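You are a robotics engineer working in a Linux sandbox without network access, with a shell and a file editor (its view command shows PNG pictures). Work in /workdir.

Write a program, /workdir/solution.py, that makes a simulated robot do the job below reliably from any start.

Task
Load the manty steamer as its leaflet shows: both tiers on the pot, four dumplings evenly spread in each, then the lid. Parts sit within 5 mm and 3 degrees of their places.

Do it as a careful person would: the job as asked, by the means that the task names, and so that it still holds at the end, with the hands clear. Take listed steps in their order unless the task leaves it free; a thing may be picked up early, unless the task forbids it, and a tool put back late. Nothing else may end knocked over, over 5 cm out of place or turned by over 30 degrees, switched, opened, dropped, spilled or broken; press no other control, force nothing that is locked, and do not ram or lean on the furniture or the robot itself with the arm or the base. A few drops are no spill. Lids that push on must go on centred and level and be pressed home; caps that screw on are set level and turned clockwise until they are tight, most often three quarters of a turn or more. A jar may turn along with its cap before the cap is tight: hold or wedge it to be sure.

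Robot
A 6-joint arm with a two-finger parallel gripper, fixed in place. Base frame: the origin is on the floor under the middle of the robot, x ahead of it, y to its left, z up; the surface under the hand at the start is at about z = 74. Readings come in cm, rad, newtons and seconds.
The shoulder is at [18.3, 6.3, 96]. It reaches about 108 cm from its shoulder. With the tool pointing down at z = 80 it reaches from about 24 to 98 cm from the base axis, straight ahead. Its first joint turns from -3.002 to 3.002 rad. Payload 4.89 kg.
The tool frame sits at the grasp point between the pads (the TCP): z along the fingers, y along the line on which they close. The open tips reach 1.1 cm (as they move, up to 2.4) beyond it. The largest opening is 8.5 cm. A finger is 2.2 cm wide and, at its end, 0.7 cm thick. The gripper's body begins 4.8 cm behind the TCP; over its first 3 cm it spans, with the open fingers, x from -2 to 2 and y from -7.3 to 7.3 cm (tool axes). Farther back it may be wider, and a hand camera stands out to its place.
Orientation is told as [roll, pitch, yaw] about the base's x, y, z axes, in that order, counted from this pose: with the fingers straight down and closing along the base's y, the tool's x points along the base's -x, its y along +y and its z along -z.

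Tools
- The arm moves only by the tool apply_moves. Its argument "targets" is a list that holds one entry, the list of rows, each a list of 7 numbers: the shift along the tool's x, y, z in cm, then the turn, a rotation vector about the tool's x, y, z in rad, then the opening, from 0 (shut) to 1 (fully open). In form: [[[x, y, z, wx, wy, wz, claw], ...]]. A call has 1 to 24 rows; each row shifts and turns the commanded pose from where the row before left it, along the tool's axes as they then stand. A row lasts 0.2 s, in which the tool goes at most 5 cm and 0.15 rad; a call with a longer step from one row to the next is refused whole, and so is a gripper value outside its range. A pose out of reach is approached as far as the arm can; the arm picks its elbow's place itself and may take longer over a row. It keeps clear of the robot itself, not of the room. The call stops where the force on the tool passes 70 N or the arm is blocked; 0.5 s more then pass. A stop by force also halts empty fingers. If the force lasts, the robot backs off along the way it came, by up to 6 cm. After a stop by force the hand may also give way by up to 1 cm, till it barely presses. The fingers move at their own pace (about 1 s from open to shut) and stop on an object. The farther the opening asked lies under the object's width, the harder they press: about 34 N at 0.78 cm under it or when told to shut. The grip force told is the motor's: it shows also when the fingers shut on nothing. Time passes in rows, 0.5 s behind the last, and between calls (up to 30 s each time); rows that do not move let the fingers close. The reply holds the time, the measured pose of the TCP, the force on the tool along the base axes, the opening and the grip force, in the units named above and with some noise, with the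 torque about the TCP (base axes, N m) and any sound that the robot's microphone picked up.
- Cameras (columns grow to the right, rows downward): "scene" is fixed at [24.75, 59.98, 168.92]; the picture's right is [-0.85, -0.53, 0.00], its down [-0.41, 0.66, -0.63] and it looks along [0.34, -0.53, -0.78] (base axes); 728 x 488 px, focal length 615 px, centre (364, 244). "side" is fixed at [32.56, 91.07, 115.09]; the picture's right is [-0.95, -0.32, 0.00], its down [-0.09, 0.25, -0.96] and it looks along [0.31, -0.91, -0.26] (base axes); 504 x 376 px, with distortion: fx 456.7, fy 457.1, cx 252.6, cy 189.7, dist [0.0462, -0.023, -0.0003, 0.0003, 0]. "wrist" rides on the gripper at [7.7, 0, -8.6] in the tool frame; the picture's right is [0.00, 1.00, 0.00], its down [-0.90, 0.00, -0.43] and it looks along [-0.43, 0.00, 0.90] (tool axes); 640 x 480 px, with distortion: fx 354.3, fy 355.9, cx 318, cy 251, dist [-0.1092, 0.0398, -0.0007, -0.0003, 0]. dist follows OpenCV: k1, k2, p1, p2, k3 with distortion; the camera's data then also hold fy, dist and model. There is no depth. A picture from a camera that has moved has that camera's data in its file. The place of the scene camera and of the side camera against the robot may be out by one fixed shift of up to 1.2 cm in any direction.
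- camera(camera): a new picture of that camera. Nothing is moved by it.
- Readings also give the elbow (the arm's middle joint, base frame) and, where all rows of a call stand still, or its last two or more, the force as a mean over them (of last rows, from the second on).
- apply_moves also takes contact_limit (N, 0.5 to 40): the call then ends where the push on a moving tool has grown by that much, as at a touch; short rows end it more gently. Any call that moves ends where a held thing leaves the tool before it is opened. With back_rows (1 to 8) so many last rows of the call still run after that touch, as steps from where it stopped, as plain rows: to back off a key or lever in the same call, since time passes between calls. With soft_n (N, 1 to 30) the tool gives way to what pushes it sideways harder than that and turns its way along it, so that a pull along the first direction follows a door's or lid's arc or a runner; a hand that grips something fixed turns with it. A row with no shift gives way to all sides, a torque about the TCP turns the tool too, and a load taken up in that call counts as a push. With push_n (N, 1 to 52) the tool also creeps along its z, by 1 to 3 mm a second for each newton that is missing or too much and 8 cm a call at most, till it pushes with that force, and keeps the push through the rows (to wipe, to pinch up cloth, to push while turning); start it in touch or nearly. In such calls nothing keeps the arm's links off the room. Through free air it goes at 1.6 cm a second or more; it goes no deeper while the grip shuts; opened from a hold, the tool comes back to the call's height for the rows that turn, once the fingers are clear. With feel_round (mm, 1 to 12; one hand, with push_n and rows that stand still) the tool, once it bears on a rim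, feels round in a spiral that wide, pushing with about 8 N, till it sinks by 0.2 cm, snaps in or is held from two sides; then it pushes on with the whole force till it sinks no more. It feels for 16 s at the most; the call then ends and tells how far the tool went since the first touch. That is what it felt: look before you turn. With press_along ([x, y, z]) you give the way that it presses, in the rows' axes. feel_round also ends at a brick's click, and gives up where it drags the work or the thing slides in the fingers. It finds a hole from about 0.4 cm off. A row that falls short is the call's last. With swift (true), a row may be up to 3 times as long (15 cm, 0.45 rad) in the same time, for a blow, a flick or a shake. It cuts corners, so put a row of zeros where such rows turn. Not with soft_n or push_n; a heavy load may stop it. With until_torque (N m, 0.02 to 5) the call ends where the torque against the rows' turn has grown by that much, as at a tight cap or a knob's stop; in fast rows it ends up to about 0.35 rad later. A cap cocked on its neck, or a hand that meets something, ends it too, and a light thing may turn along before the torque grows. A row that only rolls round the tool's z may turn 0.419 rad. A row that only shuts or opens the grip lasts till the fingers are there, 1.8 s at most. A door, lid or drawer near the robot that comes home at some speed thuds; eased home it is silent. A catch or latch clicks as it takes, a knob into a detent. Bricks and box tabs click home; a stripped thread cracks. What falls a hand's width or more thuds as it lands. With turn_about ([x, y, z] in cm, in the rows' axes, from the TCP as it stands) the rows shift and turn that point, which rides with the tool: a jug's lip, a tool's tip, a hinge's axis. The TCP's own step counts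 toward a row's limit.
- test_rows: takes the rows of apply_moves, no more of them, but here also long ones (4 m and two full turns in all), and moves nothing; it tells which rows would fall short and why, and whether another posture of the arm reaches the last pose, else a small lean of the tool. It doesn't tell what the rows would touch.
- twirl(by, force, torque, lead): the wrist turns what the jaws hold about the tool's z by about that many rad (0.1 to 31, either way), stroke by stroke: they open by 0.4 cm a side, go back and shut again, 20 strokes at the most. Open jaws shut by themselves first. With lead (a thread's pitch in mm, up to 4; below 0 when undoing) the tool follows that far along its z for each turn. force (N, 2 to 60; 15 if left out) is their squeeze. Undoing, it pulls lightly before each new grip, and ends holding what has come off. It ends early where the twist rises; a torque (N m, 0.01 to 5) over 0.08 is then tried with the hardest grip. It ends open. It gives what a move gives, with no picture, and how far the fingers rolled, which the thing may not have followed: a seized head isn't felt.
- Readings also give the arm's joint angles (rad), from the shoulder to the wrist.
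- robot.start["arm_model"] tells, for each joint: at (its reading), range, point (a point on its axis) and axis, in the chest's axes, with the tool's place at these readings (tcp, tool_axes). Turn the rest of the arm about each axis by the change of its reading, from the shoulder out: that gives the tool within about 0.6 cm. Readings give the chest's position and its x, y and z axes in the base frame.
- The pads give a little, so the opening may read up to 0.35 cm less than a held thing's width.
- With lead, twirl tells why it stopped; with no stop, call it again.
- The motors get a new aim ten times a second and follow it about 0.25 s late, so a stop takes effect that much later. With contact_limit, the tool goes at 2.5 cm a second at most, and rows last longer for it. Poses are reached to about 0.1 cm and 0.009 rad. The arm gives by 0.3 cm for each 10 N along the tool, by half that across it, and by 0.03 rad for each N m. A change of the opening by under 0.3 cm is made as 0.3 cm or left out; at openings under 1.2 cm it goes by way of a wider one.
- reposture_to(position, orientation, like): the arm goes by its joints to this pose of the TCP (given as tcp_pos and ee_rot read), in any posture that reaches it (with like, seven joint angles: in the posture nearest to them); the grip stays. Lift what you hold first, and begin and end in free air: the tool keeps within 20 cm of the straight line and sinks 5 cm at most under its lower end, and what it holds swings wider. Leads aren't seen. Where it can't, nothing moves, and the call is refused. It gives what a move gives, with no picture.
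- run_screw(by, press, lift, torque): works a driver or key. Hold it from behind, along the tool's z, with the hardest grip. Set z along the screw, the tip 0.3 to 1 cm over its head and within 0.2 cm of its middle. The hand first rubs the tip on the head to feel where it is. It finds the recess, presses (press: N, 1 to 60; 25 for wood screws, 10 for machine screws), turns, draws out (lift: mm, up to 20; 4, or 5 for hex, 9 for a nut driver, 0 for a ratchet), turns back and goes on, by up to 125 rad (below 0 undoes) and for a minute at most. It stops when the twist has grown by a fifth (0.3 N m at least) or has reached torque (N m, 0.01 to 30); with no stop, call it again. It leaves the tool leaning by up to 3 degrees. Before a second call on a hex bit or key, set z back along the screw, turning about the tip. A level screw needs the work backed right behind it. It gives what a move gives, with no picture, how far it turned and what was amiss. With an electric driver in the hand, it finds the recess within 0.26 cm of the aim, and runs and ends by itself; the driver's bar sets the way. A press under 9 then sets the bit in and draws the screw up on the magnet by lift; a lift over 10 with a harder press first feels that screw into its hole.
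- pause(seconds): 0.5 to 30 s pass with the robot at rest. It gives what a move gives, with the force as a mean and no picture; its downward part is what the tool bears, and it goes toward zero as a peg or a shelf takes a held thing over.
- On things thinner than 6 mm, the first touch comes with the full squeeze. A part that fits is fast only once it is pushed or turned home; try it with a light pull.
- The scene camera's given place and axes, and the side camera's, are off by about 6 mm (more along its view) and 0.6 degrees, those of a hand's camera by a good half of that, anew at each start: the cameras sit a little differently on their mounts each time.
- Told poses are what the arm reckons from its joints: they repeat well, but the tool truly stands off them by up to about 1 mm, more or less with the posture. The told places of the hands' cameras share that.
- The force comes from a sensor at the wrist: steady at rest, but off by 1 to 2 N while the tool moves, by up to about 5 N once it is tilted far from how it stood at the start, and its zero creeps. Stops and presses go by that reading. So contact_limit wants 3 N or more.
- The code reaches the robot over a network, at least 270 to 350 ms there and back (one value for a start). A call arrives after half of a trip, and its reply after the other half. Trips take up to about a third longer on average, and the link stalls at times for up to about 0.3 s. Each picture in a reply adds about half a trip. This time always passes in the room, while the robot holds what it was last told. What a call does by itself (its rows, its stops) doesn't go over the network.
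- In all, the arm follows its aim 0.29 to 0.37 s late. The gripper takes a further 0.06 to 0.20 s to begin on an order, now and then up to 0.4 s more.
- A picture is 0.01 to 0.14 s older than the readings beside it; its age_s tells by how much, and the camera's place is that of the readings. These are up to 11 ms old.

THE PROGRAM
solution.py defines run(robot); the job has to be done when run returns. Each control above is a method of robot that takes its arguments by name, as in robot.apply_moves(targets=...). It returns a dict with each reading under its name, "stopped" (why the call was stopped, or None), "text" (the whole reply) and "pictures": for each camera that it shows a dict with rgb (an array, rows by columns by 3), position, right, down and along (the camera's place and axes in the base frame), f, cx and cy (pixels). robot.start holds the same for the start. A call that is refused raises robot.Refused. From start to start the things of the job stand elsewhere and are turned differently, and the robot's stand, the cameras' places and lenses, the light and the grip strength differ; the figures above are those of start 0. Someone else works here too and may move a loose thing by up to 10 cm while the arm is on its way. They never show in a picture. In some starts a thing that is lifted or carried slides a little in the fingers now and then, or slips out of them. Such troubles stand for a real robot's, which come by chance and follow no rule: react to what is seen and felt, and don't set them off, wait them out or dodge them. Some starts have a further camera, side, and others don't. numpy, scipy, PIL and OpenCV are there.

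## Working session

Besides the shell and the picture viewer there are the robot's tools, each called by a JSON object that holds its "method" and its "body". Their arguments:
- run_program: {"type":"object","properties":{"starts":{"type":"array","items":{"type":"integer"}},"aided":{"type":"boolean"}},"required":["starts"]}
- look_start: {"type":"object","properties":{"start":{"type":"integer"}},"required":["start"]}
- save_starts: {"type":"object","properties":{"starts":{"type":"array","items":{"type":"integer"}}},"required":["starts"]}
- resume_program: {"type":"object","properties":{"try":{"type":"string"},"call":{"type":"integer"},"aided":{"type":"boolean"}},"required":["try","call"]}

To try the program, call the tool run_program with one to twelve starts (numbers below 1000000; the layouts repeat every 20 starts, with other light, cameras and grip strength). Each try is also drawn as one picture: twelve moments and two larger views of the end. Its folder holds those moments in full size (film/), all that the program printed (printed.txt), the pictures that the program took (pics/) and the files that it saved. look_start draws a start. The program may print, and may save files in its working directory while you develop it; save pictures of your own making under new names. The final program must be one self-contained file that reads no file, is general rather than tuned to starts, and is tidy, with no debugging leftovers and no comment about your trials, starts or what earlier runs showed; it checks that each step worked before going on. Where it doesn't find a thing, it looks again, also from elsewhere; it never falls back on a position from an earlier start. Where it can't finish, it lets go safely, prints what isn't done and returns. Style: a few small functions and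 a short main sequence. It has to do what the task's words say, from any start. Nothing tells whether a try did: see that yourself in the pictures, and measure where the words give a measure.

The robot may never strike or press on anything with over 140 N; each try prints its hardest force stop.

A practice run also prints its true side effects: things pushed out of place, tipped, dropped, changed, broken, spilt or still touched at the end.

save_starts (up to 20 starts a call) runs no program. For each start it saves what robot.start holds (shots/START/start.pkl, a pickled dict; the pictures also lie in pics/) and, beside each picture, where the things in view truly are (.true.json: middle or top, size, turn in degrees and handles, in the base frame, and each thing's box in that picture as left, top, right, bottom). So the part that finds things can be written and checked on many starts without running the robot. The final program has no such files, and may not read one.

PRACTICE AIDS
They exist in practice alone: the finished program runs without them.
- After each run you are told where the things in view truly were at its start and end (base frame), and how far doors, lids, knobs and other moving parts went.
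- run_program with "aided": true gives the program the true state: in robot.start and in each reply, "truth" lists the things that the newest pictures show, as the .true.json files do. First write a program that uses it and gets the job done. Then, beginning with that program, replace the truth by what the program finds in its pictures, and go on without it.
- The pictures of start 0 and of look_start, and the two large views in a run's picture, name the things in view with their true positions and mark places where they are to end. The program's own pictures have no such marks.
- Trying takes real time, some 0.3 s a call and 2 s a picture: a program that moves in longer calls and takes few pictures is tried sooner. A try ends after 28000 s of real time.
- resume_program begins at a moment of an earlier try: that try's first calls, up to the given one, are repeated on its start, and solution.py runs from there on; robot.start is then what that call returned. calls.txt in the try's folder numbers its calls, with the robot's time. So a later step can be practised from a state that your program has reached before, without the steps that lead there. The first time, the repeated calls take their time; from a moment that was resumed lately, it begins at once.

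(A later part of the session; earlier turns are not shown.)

{"method": "run_program", "body": {"starts": [306,312,93,95]}}

```text
start 306: the program ran to its end; ended at 614 s after 331 calls; force stops 0; side effects: none; picture: runs/038_start306/film.png
truly, at the start (base frame, cm): steamer pot middle [47.7, -19.0, 78.2], turned -89.0 degrees; steamer tier middle [36.8, 7.5, 76.8], turned -88.0 degrees; frozen dumpling middle [39.6, -37.4, 76.9], turned 90.0 degrees; frozen dumpling middle [42.3, -44.5, 76.9], turned 165.0 degrees; frozen dumpling middle [39.6, -52.2, 76.9], turned -176.0 degrees; frozen dumpling middle [35.8, -62.4, 76.9], turned 25.0 degrees; steamer tier middle [60.0, 9.7, 76.8], turned -88.0 degrees; frozen dumpling middle [32.2, -34.1, 76.9], turned 84.0 degrees; frozen dumpling middle [31.1, -43.4, 76.9], turned 131.0 degrees; frozen dumpling middle [28.5, -52.8, 76.9], turned 87.0 degrees; frozen dumpling middle [25.7, -61.7, 76.2], turned 8.0 degrees; steamer lid middle [61.7, -50.1, 76.9], turned -113.0 degrees; dumpling board middle [35.7, -48.5, 74.6], turned -90.0 degrees
truly, at the end (base frame, cm): steamer pot middle [47.6, -18.9, 78.2], turned -89.0 degrees; steamer tier middle [47.5, -18.8, 84.3], turned -89.0 degrees; frozen dumpling middle [50.8, -22.1, 83.6], turned 110.0 degrees; frozen dumpling middle [44.3, -22.2, 83.6], turned 95.0 degrees; frozen dumpling middle [44.1, -15.6, 83.6], turned -145.0 degrees; frozen dumpling middle [44.5, -22.4, 88.2], turned -25.0 degrees; steamer tier middle [47.6, -19.0, 88.9], turned -89.0 degrees; frozen dumpling middle [44.2, -15.8, 88.2], turned 103.0 degrees; frozen dumpling middle [50.7, -15.7, 83.6], turned -112.0 degrees; frozen dumpling middle [50.9, -22.2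, 88.2], turned 126.0 degrees; frozen dumpling middle [50.8, -15.7, 88.2], turned -122.0 degrees; steamer lid middle [47.7, -19.1, 93.6], turned -80.0 degrees
truly, parts that move: pink bun box right front ear turns from 90 (shut) to 0 (open) degrees: -0 at the start, -0 to -0 on the way, -0 at the end; light switch rocker turns from -7 (shut) to 7 (open) degrees: 7 at the start, 7 to 7 on the way, 7 at the end
   jolted
[329]    handle shift 0.0

start 312: the program ran to its end; ended at 607 s after 315 calls; force stops 0; side effects: none; picture: runs/038_start312/film.png
truly, at the start (base frame, cm): steamer pot middle [53.0, -23.7, 78.2], turned -93.0 degrees; steamer tier middle [42.6, 3.8, 76.8], turned -92.0 degrees; frozen dumpling middle [44.6, -42.4, 76.9], turned 90.0 degrees; frozen dumpling middle [46.6, -48.5, 76.9], turned -173.0 degrees; frozen dumpling middle [44.6, -57.2, 76.9], turned -176.0 degrees; frozen dumpling middle [50.3, -64.4, 76.3], turned 138.0 degrees; steamer tier middle [65.8, 3.7, 76.8], turned -81.0 degrees; frozen dumpling middle [34.7, -37.1, 76.3], turned -162.0 degrees; frozen dumpling middle [34.5, -46.1, 76.9], turned 147.0 degrees; frozen dumpling middle [36.8, -57.2, 76.9], turned 12.0 degrees; frozen dumpling middle [36.8, -64.6, 76.9], turned 59.0 degrees; steamer lid middle [61.8, -48.6, 76.9], turned 100.0 degrees; checked towel middle [46.9, 27.2, 76.0], its own corners [[43.9, 34.1, 74.1], [56.3, 29.1, 74.1], [58.5, 19.7, 74.1], [36.6, 25.2, 74.2]], 22% lying open; steamer leaflet middle [87.7, 15.6, 88.3], turned -90.0 degrees
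truly, at the end (base frame, cm): steamer pot middle [52.9, -23.9, 78.2], turned -93.0 degrees; steamer tier middle [52.8, -24.0, 84.3], turned -93.0 degrees; frozen dumpling middle [49.7, -20.6, 83.6], turned 100.0 degrees; frozen dumpling middle [56.2, -20.8, 83.6], turned -73.0 degrees; frozen dumpling middle [56.0, -27.5, 83.6], turned 174.0 degrees; frozen dumpling middle [49.3, -26.9, 88.2], turned 178.0 degrees; steamer tier middle [52.8, -23.8, 88.9], turned -93.0 degrees; frozen dumpling middle [55.9, -27.4, 88.2], turned -139.0 degrees; frozen dumpling middle [49.3, -27.1, 83.6], turned -103.0 degrees; frozen dumpling middle [49.6, -20.3, 88.2], turned 32.0 degrees; frozen dumpling middle [56.2, -20.5, 88.2], turned 179.0 degrees; steamer lid middle [52.8, -23.8, 93.6], turned 125.0 degrees
truly, parts that move: pink bun box right front ear turns from 90 (shut) to 0 (open) degrees: -0 at the start, -0 to -0 on the way, -0 at the end; light switch rocker turns from -7 (shut) to 7 (open) degrees: 7 at the start, 7 to 7 on the way, 7 at the end; pink bun box left inner wall turns from 90 (shut) to 0 (open) degrees: 0 at the start, 0 to 0 on the way, 0 at the end; pink bun box left wall top turns from 90 (shut) to 0 (open) degrees: 0 at the start, 0 to 0 on the way, 0 at the end; pink bun box front wall turns from 90 (shut) to 0 (open) degrees: 0 at the start, 0 to 0 on the way, 0 at the end
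   jolted
[313]    handle shift 0.0

start 93: the program ran to its end; ended at 652 s after 340 calls; force stops 0; side effects: none; picture: runs/038_start93/film.png
truly, at the start (base frame, cm): steamer pot middle [64.7, -13.3, 78.2], turned 2.0 degrees; steamer tier middle [46.4, 13.7, 76.8], turned -93.0 degrees; frozen dumpling middle [49.6, -32.4, 76.9], turned 90.0 degrees; frozen dumpling middle [49.6, -39.8, 76.9], turned 137.0 degrees; frozen dumpling middle [49.6, -47.2, 76.9], turned -176.0 degrees; frozen dumpling middle [50.5, -58.0, 76.9], turned 34.0 degrees; steamer tier middle [67.9, 12.7, 76.8], turned -88.0 degrees; frozen dumpling middle [36.4, -32.2, 76.3], turned 129.0 degrees; frozen dumpling middle [41.8, -39.8, 76.9], turned -35.0 degrees; frozen dumpling middle [39.6, -47.9, 76.9], turned 160.0 degrees; frozen dumpling middle [39.6, -56.9, 76.9], turned -155.0 degrees; steamer lid middle [66.5, -39.0, 76.9], turned -178.0 degrees; dumpling board middle [45.7, -43.5, 74.6], turned -90.0 degrees; bun box leaflet middle [96.4, -31.0, 88.3], turned -90.0 degrees
truly, at the end (base frame, cm): steamer pot middle [64.7, -13.2, 78.2], turned 2.0 degrees; steamer tier middle [64.7, -13.3, 88.9], turned -178.0 degrees; frozen dumpling middle [67.8, -9.7, 83.6], turned -170.0 degrees; frozen dumpling middle [68.0, -16.3, 83.6], turned 148.0 degrees; frozen dumpling middle [61.5, -16.6, 83.6], turned 115.0 degrees; frozen dumpling middle [67.8, -10.0, 88.2], turned 154.0 degrees; steamer tier middle [64.6, -13.1, 84.3], turned 4.0 degrees; frozen dumpling middle [61.4, -16.7, 88.2], turned 4.0 degrees; frozen dumpling middle [61.2, -10.0, 83.6], turned -14.0 degrees; frozen dumpling middle [67.9, -16.5, 88.2], turned -171.0 degrees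; frozen dumpling middle [61.1, -10.1, 88.2], turned -126.0 degrees; steamer lid middle [64.7, -13.2, 93.6], turned -144.0 degrees
truly, parts that move: light switch rocker turns from -7 (shut) to 7 (open) degrees: 7 at the start, 7 to 7 on the way, 7 at the end; pink bun box right front ear turns from 90 (shut) to 0 (open) degrees: -0 at the start, -0 to -0 on the way, -0 at the end
[245] Setback: the fingers have missed the lid.
   jolted
[338]    handle shift 0.04

start 95: the program ran to its end; ended at 628 s after 325 calls; force stops 0; side effects: none; picture: runs/038_start95/film.png
truly, at the start (base frame, cm): steamer pot middle [52.9, -24.3, 78.2], turned -91.0 degrees; steamer tier middle [41.9, 3.0, 76.8], turned -81.0 degrees; frozen dumpling middle [46.3, -41.5, 76.9], turned 139.0 degrees; frozen dumpling middle [44.6, -49.8, 76.9], turned 137.0 degrees; frozen dumpling middle [44.6, -57.2, 76.9], turned -176.0 degrees; frozen dumpling middle [48.0, -64.4, 76.9], turned -36.0 degrees; steamer tier middle [69.1, 3.7, 76.8], turned -85.0 degrees; frozen dumpling middle [37.3, -38.6, 76.9], turned -39.0 degrees; frozen dumpling middle [36.8, -49.8, 76.9], turned -35.0 degrees; frozen dumpling middle [36.8, -57.2, 76.9], turned 12.0 degrees; frozen dumpling middle [32.9, -69.7, 76.3], turned 143.0 degrees; steamer lid middle [65.3, -50.2, 76.9], turned 17.0 degrees
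truly, at the end (base frame, cm): steamer pot middle [52.9, -24.4, 78.2], turned -91.0 degrees; steamer tier middle [53.0, -24.4, 84.3], turned -91.0 degrees; frozen dumpling middle [56.3, -27.6, 83.6], turned 58.0 degrees; frozen dumpling middle [49.8, -27.7, 83.6], turned -133.0 degrees; frozen dumpling middle [56.4, -21.2, 83.6], turned 85.0 degrees; frozen dumpling middle [56.3, -27.6, 88.2], turned -16.0 degrees; steamer tier middle [53.0, -24.2, 88.9], turned -91.0 degrees; frozen dumpling middle [56.4, -20.9, 88.2], turned 60.0 degrees; frozen dumpling middle [49.8, -20.8, 88.2], turned -63.0 degrees; frozen dumpling middle [49.8, -21.1, 83.6], turned 31.0 degrees; frozen dumpling middle [49.7, -27.3, 88.2], turned -65.0 degrees; steamer lid middle [52.9, -24.2, 93.6], turned 45.0 degrees
truly, parts that move: pink bun box right front ear turns from 90 (shut) to 0 (open) degrees: -0 at the start, -0 to -0 on the way, -0 at the end; light switch rocker turns from -7 (shut) to 7 (open) degrees: 7 at the start, 7 to 7 on the way, 7 at the end; pink bun box left inner wall turns from 90 (shut) to 0 (open) degrees: 0 at the start, 0 to 0 on the way, 0 at the end; pink bun box left outer wall turns from 90 (shut) to 0 (open) degrees: 0 at the start, 0 to 0 on the way, 0 at the end; pink bun box front wall turns from 90 (shut) to 0 (open) degrees: 0 at the start, 0 to 0 on the way, 0 at the end
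[80] Setback: the dumpling is no longer where it was.
[215] Setback: the dumpling has slipped out of the fingers.
   jolted
[323]    handle shift 0.0
```

```bash
cd /workdir && ls && ls runs | tail -30 && wc -l final.py && diff final.py core.py && echo same
```

```text
__pycache__
an1.py
an2.py
an3.py
an4.py
ca.py
cb.py
chk.py
collect.py
core.py
core_v1.py
core_v2.py
core_v3.py
core_v4.py
core_v5.py
core_v6.py
core_v7_dbg.py
data.py
devtail.py
ds.pkl
ds.py
e1.py
e10.py
e2.py
e3.py
e4.py
e5.py
e6.py
e7.py
e8.py
e9.py
ev.py
ev2.py
ev3.py
ev4.py
final.py
final_v1.py
inj_c.py
inj_d.py
inj_j.py
inj_l.py
inj_p.py
inj_t.py
inj_tmp.py
lib0.py
lidpairs.pkl
lm.py
mk.py
mont.py
mounts.pkl
p1.py
p2.py
p3.py
p4.py
p5.py
pics
pm.py
rp.py
rq.py
runs
shots
showlog.py
solution.py
start0
stub.py
t.py
t1.py
t10.py
t11.py
t12.py
t13.py
t14.py
t15.py
t16.py
t17.py
t18.py
t19.py
t2.py
t3.py
t4.py
t5.py
t6.py
t7.py
t8.py
t9.py
v
vision.py
029_start214
029_start215
029_start216
029_start217
029_start218
029_start219
029_start220
029_start221
029_start222
030_start303
030_start304
030_start305
030_start306
030_start307
030_start308
030_start309
030_start310
030_start311
030_start312
031_start312
032_start306
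033_start312
034_start312
035_start312
036_start312
037_start312
038_start306
038_start312
038_start93
038_start95
991 final.py
same
```

```bash
cd /workdir && sed -n 1,520p final.py
```

```text
"""Loads the manty steamer: a tier, four dumplings, a tier, four dumplings, the lid.

All is measured with the wrist camera, whose mount is first calibrated on a tier's holes.
Lengths are in cm, angles in rad, and poses are 4 x 4 matrices in the base frame. A tier's pose
is that of its floor, the stack's that of its top rim (both with x along the handles), the lid's
that of its edge, and a dumpling's that of its middle, with z towards the knot.
"""
import cv2
import numpy as np
from scipy.ndimage import correlate1d, maximum_filter1d
from scipy.optimize import least_squares, linear_sum_assignment
from scipy.spatial import cKDTree
from scipy.spatial.transform import Rotation

TABLE, BOARD, POT_HEIGHT, TIER_HEIGHT = 74.0, 1.2, 8.35, 5.2
RIM_RADIUS, LID_RADIUS = 9.0, 9.17
HOLES = np.array([(radius * np.cos(angle), radius * np.sin(angle), 0)
                  for radius, count in ((1.2, 4), (2.8, 10), (4.4, 16), (6.0, 22), (7.4, 26))
                  for angle in np.arange(count) * 2 * np.pi / count])
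HOLE_TREE = cKDTree(HOLES)
PLACES = np.array([(3.3, 3.3, 0), (3.3, -3.3, 0), (-3.3, 3.3, 0), (-3.3, -3.3, 0)])
DOUGH = np.array([1.056, 1.0, 0.852])  # a dumpling's colour against that of steel
GLARE = 250  # a colour channel above this is overexposed
# How far a dumpling reaches from its middle, by the cosine (-1 to 1) of the angle to its axis.
BULGE = (1.7, 2.44, 2.49, 2.5, 2.44, 2.32, 2.2, 2.05, 1.84, 1.74, 1.7)
BELLY, KNOT = -0.55, 1.65
HANG = 8.0  # how far a tier or the lid may reach below the hand once it has tipped in the fingers
SURVEYS = ([(48, 12), (48, -18), (48, -48)], [(35, -65), (62, -45), (68, -15), (62, 20), (35, 30)])
DOWN = np.diag([-1.0, 1.0, -1.0])
ALL, SHIFT, LEVEL = [0, 1, 2, 3, 4, 5], [0, 1, 2], [0, 1]


class Setback(Exception):
    """An attempt has failed in a way that another may mend."""


# ---------------------------------------------------------------- poses

def frame(position=(0, 0, 0), turn=(0, 0, 0)):
    pose = np.eye(4)
    pose[:3, :3], pose[:3, 3] = Rotation.from_rotvec(turn).as_matrix(), position
    return pose


def hand_pose(position, yaw, pitch=0, roll=0):
    pose = frame(position)
    pose[:3, :3] = Rotation.from_euler("xyz", [roll, pitch, yaw]).as_matrix() @ DOWN
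    return pose


def hand_angles(pose):
    """Yaw, pitch and roll, the yaw counted within the wrist's range at that place."""
    roll, pitch, yaw = Rotation.from_matrix(pose[:3, :3] @ DOWN).as_euler("xyz")
    middle = bearing(pose) - 0.3
    return np.array([middle + wrap(yaw - middle), pitch, roll])


def aimed(position, axis):
    """The pose at this position whose z runs along the axis."""
    return frame(position, Rotation.align_vectors([axis], [(0, 0, 1)])[0].as_rotvec())


def raised(pose, by):
    return frame((0, 0, by)) @ pose


def levelled(pose, height):
    return frame((*pose[:2, 3], height), (0, 0, heading(pose)))


def carry(pose, points):
    return np.asarray(points) @ pose[:3, :3].T + pose[:3, 3]


def wrap(angle, period=2 * np.pi):
    return (angle + period / 2) % period - period / 2


def heading(pose):
    return np.arctan2(pose[1, 0], pose[0, 0])


def bearing(pose):
    return np.arctan2(pose[1, 3], pose[0, 3])


def tilt(pose):
    return np.arccos(np.clip(pose[2, 2], -1, 1))


def apart(one, other):
    return np.linalg.norm(one[:2, 3] - other[:2, 3])


def offset(pose, seat):
    """How far a pose is shifted and turned against another; half turns do not count."""
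    return np.r_[(pose - seat)[:2, 3], wrap(heading(pose) - heading(seat), np.pi)]


def shifted(pose, by):
    return frame((*by[:2], 0)) @ pose @ frame(turn=(0, 0, by[2]))


def circle(count):
    angles = np.arange(count) * 2 * np.pi / count
    return np.column_stack([np.cos(angles), np.sin(angles), np.zeros(count)])


def grid(count, cell):
    ticks = np.arange(-count, count + 1) * cell
    return np.stack(np.broadcast_arrays(ticks, ticks[:, None], 0), -1)


def adjust(pose, misfit, free, scale=0.05):
    """Fits the free ones of a pose's three shifts and three turns, paying little heed to outliers."""
    def moved(values):
        step = np.zeros(6)
        step[free] = values
        return pose @ frame(step[:3], step[3:] / 10)
    fit = least_squares(lambda values: np.append(misfit(moved(values)), 0.01 * values),
                        np.zeros(len(free)), loss="cauchy", f_scale=scale, max_nfev=40)
    return moved(fit.x)


# ---------------------------------------------------------------- pictures

class View:
    """A picture of the wrist camera with its geometry; mount and white correct its told place and colour cast."""

    def __init__(self, picture, mount, white):
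        self.rgb = np.asarray(picture["rgb"], np.float32)
        self.grey = np.log(self.rgb.mean(2) + 10)
        tint = (self.rgb + 4) / (white * DOUGH)  # grey on dough, as which overexposed channels are taken
        self.tint = np.where(blur(self.rgb, 1) > GLARE, tint.max(2, keepdims=True), tint)
        self.hue = np.log((self.tint[..., 0] + 11) / (self.tint[..., 2] + 11))
        axes = np.column_stack([picture["right"], picture["down"], picture["along"]])
        self.told = frame(picture["position"], Rotation.from_matrix(axes).as_rotvec())
        self.pose = self.told @ mount
        self.eye = self.pose[:3, 3]
        self.focal = np.array([picture["f"], picture.get("fy", picture["f"])])
        self.middle = np.array([picture["cx"], picture["cy"]])
        self.lens = picture.get("dist", np.zeros(5))

    def distort(self, flat):
        k1, k2, p1, p2, k3 = self.lens
        x, y = flat[..., 0], flat[..., 1]
        r2 = np.minimum(x * x + y * y, 2.5)
        gain = 1 + r2 * (k1 + r2 * (k2 + r2 * k3))
        return np.stack([x * gain + 2 * p1 * x * y + p2 * (r2 + 2 * x * x),
                         y * gain + 2 * p2 * x * y + p1 * (r2 + 2 * y * y)], -1)

    def pixels(self, points):
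        local = carry(np.linalg.inv(self.pose), points)
        return self.distort(local[..., :2] / np.maximum(local[..., 2:], 1e-3)) * self.focal + self.middle

    def rays(self, pixels):
        """The pixels' directions in the camera's own axes."""
        seen = flat = (np.reshape(pixels, (-1, 2)) - self.middle) / self.focal
        for _ in range(12):
            flat = flat + seen - self.distort(flat)
        return np.column_stack([flat, np.ones(len(flat))])

    def ground(self, height, pixel=(320, 200)):
        """The level pose at this height that a pixel shows."""
        plane = frame((0, 0, height))
        return plane @ frame(on_plane(self.pose, self.rays(pixel), plane)[0])

    def sample(self, image, pose, points):
        """An image's values at a grid of points given in a pose's axes; NaN outside the picture."""
        places = self.pixels(carry(pose, points)).astype(np.float32)
        return cv2.remap(image, places, None, cv2.INTER_LINEAR, borderValue=(np.nan,) * 3)


def on_plane(camera, rays, plane):
    """Where a camera's rays meet the xy plane of a pose, in that pose's axes."""
    local = np.linalg.inv(plane) @ camera
    ways = rays @ local[:3, :3].T
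    return local[:3, 3] - ways * local[2, 3] / np.minimum(ways[:, 2:], -1e-3)


def blur(image, sigma):
    return cv2.GaussianBlur(image, (0, 0), sigma)


def peaks(score, least, window):
    """Columns and rows of the local maxima, refined between pixels, the highest first."""
    top = (score == cv2.dilate(score, np.ones((window, window)))) & (score > least)
    rows, cols = np.array(np.nonzero(top[1:-1, 1:-1])) + 1
    high = score[rows, cols]

    def vertex(before, after):
        return (after - before) / (2 * (high - before) + 2 * (high - after) + 1e-12)
    found = np.column_stack([cols + vertex(score[rows, cols - 1], score[rows, cols + 1]),
                             rows + vertex(score[rows - 1, cols], score[rows + 1, cols])])
    return found[np.argsort(-high)]


# ---------------------------------------------------------------- tiers, by their holes

def spots(view, plane):
    """Rays to the small round spots that may be holes in about this plane."""
    sigma = 0.18 * view.focal[0] / max(carry(np.linalg.inv(plane), view.eye)[2], 5)
    smooth = blur(view.grey, sigma)
    xx, yy, xy = (cv2.Sobel(smooth, cv2.CV_32F, *order) / 4 for order in ((2, 0), (0, 2), (1, 1)))
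    return view.rays(peaks(sigma ** 4 * (xx * yy - xy * xy), 0.003, 2 * int(2 * sigma) + 1)[:400])


def vote_holes(points, reach, cell=0.2):
    """The few shifts and turns at which the pattern of holes meets most of the points."""
    count, found = int(2 * reach / cell), []
    points = points[np.abs(points).max(1) < reach + 8, :2]
    for turn in np.arange(-np.pi / 2, np.pi / 2, 0.04):
        shifts = (points[:, None] - carry(frame(turn=(0, 0, turn)), HOLES)[:, :2]).reshape(-1, 2)
        cols, rows = ((shifts[np.abs(shifts).max(1) < reach - cell] + reach) / cell).astype(int).T
        votes = np.bincount(rows * count + cols, minlength=count ** 2).reshape(count, count)
        _, most, _, place = cv2.minMaxLoc(blur(votes.astype(np.float32), 0.8))
        found.append((most, (*((np.array(place) + 0.5) * cell - reach), 0), (0, 0, turn)))
    return [frame(shift, turn) for _, shift, turn in sorted(found)[-5:]]


def match_holes(camera, rays, pose, within):
    """The rays that hit holes of a tier in this pose, and those holes."""
    gaps, which = HOLE_TREE.query(on_plane(camera, rays, pose))
    return rays[gaps < within], HOLES[which[gaps < within]]


def snap_holes(camera, rays, pose):
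    """Fits a tier's pose to the rays that pass close to its holes."""
    for within in (0.45, 0.45, 0.3, 0.2):
        hits, holes = match_holes(camera, rays, pose, within)
        pose = adjust(pose, lambda trial: (on_plane(camera, hits, trial) - holes).ravel(), ALL)
    return pose


def fit_tier(view, guess, reach=2.5, rays=None):
    """The pose of a tier within reach of the guess, or None."""
    def hits(trial, within=0.12):
        return len(match_holes(view.pose, rays, trial, within)[0])
    rays = spots(view, guess) if rays is None else rays
    votes = vote_holes(on_plane(view.pose, rays, guess), reach)
    pose = max((snap_holes(view.pose, rays, guess @ vote) for vote in votes), key=hits)
    return pose if hits(pose) >= max(20, 0.58 * hits(pose, 0.6)) else None


def see_tiers(view, height):
    """The tiers that stand with their floors at about this height."""
    plane, found = view.ground(height), []
    rays = spots(view, plane)
    while len(found) < 2 and (pose := fit_tier(view, plane, 0.8 * (view.eye[2] - height), rays)) is not None:
        found.append(pose)
        rays = rays[np.linalg.norm(on_plane(view.pose, rays, pose), axis=1) > RIM_RADIUS]
    return found


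# ---------------------------------------------------------------- pot and lid, by their circles

def ring_places(view, height, radius):
    """Level poses at which the picture may show a circle of this radius, the likeliest first."""
    plane, cell = view.ground(height), max((view.eye[2] - height) / 300, 0.08)
    down, across = np.gradient(blur(view.sample(view.grey, plane, grid(320, cell)), 1))
    slope = np.nan_to_num(across + 1j * down)
    grain = slope ** 2 / (np.abs(slope) ** 2 + 0.02 ** 2)
    spokes = grid(int((radius + 0.5) / cell), cell) @ (1, 1j, 0)
    band = np.exp(-0.5 * ((np.abs(spokes) - radius) / 0.17) ** 2)
    ring = band * np.exp(2j * np.angle(spokes)) / band.sum()
    score = sum(cv2.filter2D(part(grain), -1, part(ring), borderType=cv2.BORDER_CONSTANT)
                for part in (np.real, np.imag))
    return [plane @ frame((*((place - 320) * cell), 0)) for place in peaks(score, 0.15, 15)[:4]]


def bead(cuts):
    """How much brighter each point of the cuts is than its two sides."""
    return cuts[:, 12:-12] - (cuts[:, :-24] + cuts[:, 24:]) / 2


def edge(cuts):
    """How much the brightness steps at each point of the cuts."""
    return np.abs(cuts[:, 16:-8] - cuts[:, 8:-16])


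def fit_ring(view, pose, radius, feature, free):
    """Fits a circle to a bright bead or to an edge; gives its pose and the share of it that is seen."""
    def misfit(trial):
        return np.linalg.norm(on_plane(view.pose, rays, trial), axis=1) - radius
    spokes = circle(120)
    for width in (0.8, 0.4, 0.3):
        radii = radius + np.arange(-width - 0.24, width + 0.25, 0.02)
        cuts = view.sample(view.grey, pose, spokes[:, None] * radii[:, None])
        marks = np.nan_to_num(feature(cv2.GaussianBlur(cuts, (13, 1), 2.5)))
        points = carry(pose, spokes * radii[12 + marks.argmax(1), None])
        rays = view.rays(view.pixels(points[marks.max(1) > 0.04]))
        pose = adjust(pose, misfit, free)
    return pose, np.sum(np.abs(misfit(pose)) < 0.08) / len(spokes)


def along_handles(view, rim):
    """The rim's pose, turned so that x runs through the two black handles."""
    points = circle(720)[:, None] * np.array([[10.6], [10.9], [11.2]]) - (0, 0, 1.05)
    band = view.sample(view.grey, rim, points).mean(1)
    dark = np.clip(np.nan_to_num(np.nanmedian(band) - band), 0, 0.6)
    handle = np.interp(np.abs(np.arange(-50, 51)), (20, 30), (1, -1))
    best = correlate1d(dark[:360] + dark[360:], handle, mode="wrap").argmax()
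    return rim @ frame(turn=(0, 0, best * np.pi / 360))


def handle_shift(before, after, rim):
    """How far the handles under a rim have gone from one picture to another."""
    def shape(view, pose):
        plan = view.sample(blur(view.grey, 1), pose, points)
        return np.clip(plan - np.nanpercentile(plan, 15), 0.1, 0.45)
    points = np.vstack([grid(30, 0.1)[:, 18:43] + (x, 0, -0.9) for x in (-11.7, 11.7)])
    first, shifts = shape(before, rim), grid(12, 0.04).reshape(-1, 3)
    return np.linalg.norm(min(shifts, key=lambda by: np.nanmean((shape(after, rim @ frame(by)) - first) ** 2)))


def see_pots(view, height):
    fits = [fit_ring(view, guess, RIM_RADIUS, bead, LEVEL) for guess in ring_places(view, height, RIM_RADIUS)]
    return [along_handles(view, rim) for rim, share in fits if share > 0.55][:1]


def fit_lid(view, guess, free=ALL):
    """The pose of the lid close to the guess, or None."""
    pose, share = fit_ring(view, guess, LID_RADIUS, edge, free)
    knob = np.nan_to_num(view.sample(view.grey, pose, circle(24)[None] * 0.9 + (0, 0, 4.4)), nan=9)
    dome = np.nan_to_num(view.sample(view.grey, pose, circle(24)[None] * 6.5 + (0, 0, 1.2)))
    return pose if share > 0.45 and np.median(dome) - np.median(knob) > 0.35 else None


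def see_lids(view, height):
    fits = (fit_lid(view, guess, LEVEL) for guess in ring_places(view, height, LID_RADIUS))
    return [pose for pose in fits if pose is not None][:1]


# ---------------------------------------------------------------- dumplings, by colour and outline

def bulge(cosine):
    return np.interp(cosine, np.linspace(-1, 1, len(BULGE)), BULGE)


def dough_blobs(view, height):
    """Poses of the dough-coloured blobs that have a dumpling's size and are not glaring white all over."""
    tint = blur(view.tint, 1)
    mask = (np.ptp(np.log(tint), axis=2) < 0.12) & (tint.max(2) > 40)
    mask = cv2.morphologyEx(mask.astype(np.uint8), cv2.MORPH_CLOSE, np.ones((3, 3)))
    depth = blur(cv2.distanceTransform(np.pad(mask, 1), cv2.DIST_L2, 5)[1:-1, 1:-1], 2)
    for pixel in peaks(depth, 5, 15):
        pose = view.ground(height, pixel)
        size = depth[int(pixel[1]), int(pixel[0])] * np.linalg.norm(pose[:3, 3] - view.eye) / view.focal[0]
        blue = view.sample(view.rgb, pose, circle(24)[None] * 0.8 * size)[..., 2]
        if 1.1 < size < 3.2 and np.sum(blue < GLARE) > 4:
            yield pose


def outline(view, pose):
    """The innermost colour edge round a dumpling: for each ray that grazes it, directions square to that ray."""
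    spokes, radii = circle(48), np.arange(1.2, 3.2, 0.03)
    cut = aimed(pose[:3, 3], view.eye - pose[:3, 3])
    hue = cv2.GaussianBlur(view.sample(view.hue, cut, spokes[:, None] * radii[:, None]), (15, 1), 2.5)
    steps = np.nan_to_num(np.abs(hue[:, 8:] - hue[:, :-8]))
    clear = (steps == maximum_filter1d(steps, 9)) & (steps > np.maximum(0.35 * steps.max(1, keepdims=True), 0.04))
    rays = carry(cut, spokes * radii[4 + clear.argmax(1), None]) - view.eye
    ways = np.cross(rays[clear.any(1), None], spokes @ cut[:3, :3].T)
    return view.eye, ways / np.linalg.norm(ways, axis=2, keepdims=True)


def fit_dumpling(views, pose, free):
    """Fits a dumpling to its outlines; gives its pose and how well each outline agrees, from 0 to 1."""
    def gaps(trial):
        return [(ways @ (eye - trial[:3, 3]) - bulge(ways @ trial[:3, 2])).max(1) for eye, ways in outlines]
    for scale in (0.2, 0.05):
        outlines = [outline(view, pose) for view in views]
        pose = adjust(pose, lambda trial: np.concatenate(gaps(trial)), free, scale)
    return pose, [np.sum(1 / (1 + (gap / 0.12) ** 2)) / 48 for gap in gaps(pose)]


def fit_any_way(views, pose):
    """Fits a dumpling about this place that may lie any way up."""
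    axes = np.vstack([circle(4) - (0, 0, 0.7), circle(4) @ frame(turn=(0, 0, np.pi / 4))[:3, :3] + (0, 0, 0.7)])
    return max((fit_dumpling(views, aimed(pose[:3, 3], axis), ALL) for axis in axes), key=lambda fit: sum(fit[1]))


def towards_knot(view, pose):
    """The dumpling's pose, turned about its belly to where its pleats meet; None if no knot shows."""
    belly, points = carry(pose, (0, 0, BELLY)), grid(40, 0.06)
    cut, radii = aimed(belly, view.eye - belly), np.linalg.norm(points, axis=2)
    plan = np.nan_to_num(view.sample(view.grey, cut, points), nan=5)
    folds = np.clip(blur(plan, 2.2) - blur(plan, 0.8), 0, 0.1) * (radii < 1.85)
    collar, top = np.exp(-0.5 * ((radii - 0.63) / 0.1) ** 2), radii < 0.45
    _, most, _, (col, row) = cv2.minMaxLoc(cv2.filter2D(folds, -1, collar / collar.sum() - top / top.sum()))
    aside = points[row, col, :2] * (1 - 1.9 / np.linalg.norm(view.eye - belly)) / (KNOT - BELLY)
    if most < 0.009 or aside @ aside > 0.6:
        return None
    axis = cut[:3, :3] @ (*aside, np.sqrt(1 - aside @ aside))
    return aimed(belly - BELLY * axis, axis)


def see_dumplings(view, height):
    """The dumplings at about this height; one that shows no knot is given as upside down."""
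    found = []
    for blob in dough_blobs(view, height):
        if any(apart(blob, other) < 3 for other in found):
            continue
        pose, _ = fit_dumpling([view], blob, SHIFT)
        if (turned := towards_knot(view, pose)) is not None:
            pose, (match,) = fit_dumpling([view], turned, SHIFT)
        if turned is None or match <= 0.6:
            pose, (match,) = fit_any_way([view], blob)
            pose = frame(pose[:3, 3], (np.pi, 0, 0))
        if match > 0.6 and abs(pose[2, 3] - height) < 4.5:
            found.append(pose)
    return found


# ---------------------------------------------------------------- the arm

class Arm:
    """Moves the hand, and notices when what it holds is gone."""

    def __init__(self, robot):
        self.robot, self.mount, self.white, self.opening = robot, np.eye(4), np.ones(3), 8.5
        self.held, self.burden = None, None  # the held part's pose in the tool's axes, and its name
        self.read(robot.start)
        self.camera = np.linalg.inv(self.pose) @ View(robot.start["pictures"]["wrist"], self.mount, self.white).told

    def read(self, reply):
        self.pose, self.gap = hand_pose(reply["tcp_pos"], *reply["ee_rot"][::-1]), reply["finger_gap"]

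    def look(self):
        view = View(self.robot.camera(camera="wrist")["pictures"]["wrist"], self.mount, self.white)
        self.pose = view.told @ np.linalg.inv(self.camera)
        return view

    def path(self, goals, step, turn=0.14):
        """Poses along straight legs through the goals; the hand turns about what it holds."""
        pivot, path = frame() if self.held is None else frame(self.held[:3, 3]), [self.pose]
        for goal in goals:
            start, end = (np.r_[(pose @ pivot)[:3, 3], hand_angles(pose)] for pose in (path[-1], goal))
            count = int(max(np.linalg.norm((end - start)[:3]) / step, np.abs(end - start)[3:].sum() / turn) + 0.99)
            path += [hand_pose(state[:3], *state[3:]) @ np.linalg.inv(pivot)
                     for state in np.linspace(start, end, max(count, 1) + 1)[1:]]
        return path

    def rows(self, path):
        steps = (np.linalg.inv(one) @ other for one, other in zip(path, path[1:]))
        return [[*map(float, step[:3, 3]), *map(float, Rotation.from_matrix(step[:3, :3]).as_rotvec()),
                 self.opening / 8.5] for step in steps]

    def send(self, path, **options):
        """Follows the path and tells whether the hand was stopped."""
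        rows = self.rows(path)
        for first in range(0, len(rows), 24):
            reply = self.robot.apply_moves(targets=[rows[first:first + 24]], **options)
            self.read(reply)
            if self.held is not None and (self.gap < 0.15 or "left the tool" in (reply["stopped"] or "")):
                self.held = None
                raise Setback(f"the {self.burden} has slipped out of the fingers")
            if reply["stopped"] or "out of reach" in reply["text"]:
                return True
        return False

    def move(self, *goals):
        """Goes through the goals and tells whether the hand has arrived."""
        self.send(self.path(goals + goals[-1:], 4.5 if self.held is None else 3.6))
        return np.linalg.norm(self.pose[:3, 3] - goals[-1][:3, 3]) < 0.6

    def feel(self, goal, step):
        """Creeps to the goal and tells whether something was touched on the way."""
        return self.send(self.path([goal], step), contact_limit=4.5)

    def reaches(self, *goals):
        rows = self.rows(self.path(goals, 20, 0.6))
        return "every row is in reach" in self.robot.test_rows(targets=[rows])["text"]

    def drawn_in(self, pose):
        """The pose, moved towards the base as far as the arm's reach asks."""
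        while np.hypot(*carry(pose, (0, 0, -20))[:2]) > 76 and not self.reaches(pose):
            pose = frame((*-0.035 * pose[:2, 3], 0)) @ pose
        return pose

    def grip(self, opening):
        self.opening = opening
        self.send([self.pose] * 2)

    def take(self, hand, part, kind):
        """Goes down to this pose of the hand and shuts the fingers on the part."""
        touched = self.feel(hand, 2)
        if np.linalg.norm(self.pose[:3, 3] - hand[:3, 3]) > 0.6:
            raise Setback(f"the fingers were stopped on the way to the {kind.name}")
        if touched:
            self.move(self.pose @ frame((0, 0, -0.4)))
        self.grip(0)
        if not kind.gaps[0] < self.gap < kind.gaps[1]:
            self.grip(kind.opening)
            raise Setback(f"the fingers have missed the {kind.name}")
        self.held, self.burden = np.linalg.inv(self.pose) @ part, kind.name

    def lower(self, hand, play=0.5):
        """Lowers what is held, and tells whether it is felt to rest at the height of this pose."""
        touched = self.feel(raised(hand, play + 0.3), 2) or self.feel(raised(hand, -play - 0.3), 0.2)
        return touched and self.pose[2, 3] < hand[2, 3] + play

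    def leave(self, kind, rests):
        """Backs off, letting go if the part rests where it should; tells whether it did."""
        if rests:
            self.held = None
            self.grip(kind.opening)
        self.move(self.pose @ frame((0, 0, -5)))
        return rests

    def withdraw(self):
        """Puts down whatever is still held, right where it is, and goes up."""
        if self.held is not None:
            self.held, width = None, self.gap
            self.feel(raised(self.pose, TABLE + 2.5 - self.pose[2, 3]), 2)
            self.grip(min(width + 2, 8.5))
        self.move(raised(self.pose, max(TABLE + 30 - self.pose[2, 3], 0)))


def hand_points(opening):
    """Points on the fingers, the gripper's body, the camera and the wrist, in the tool's axes."""
```

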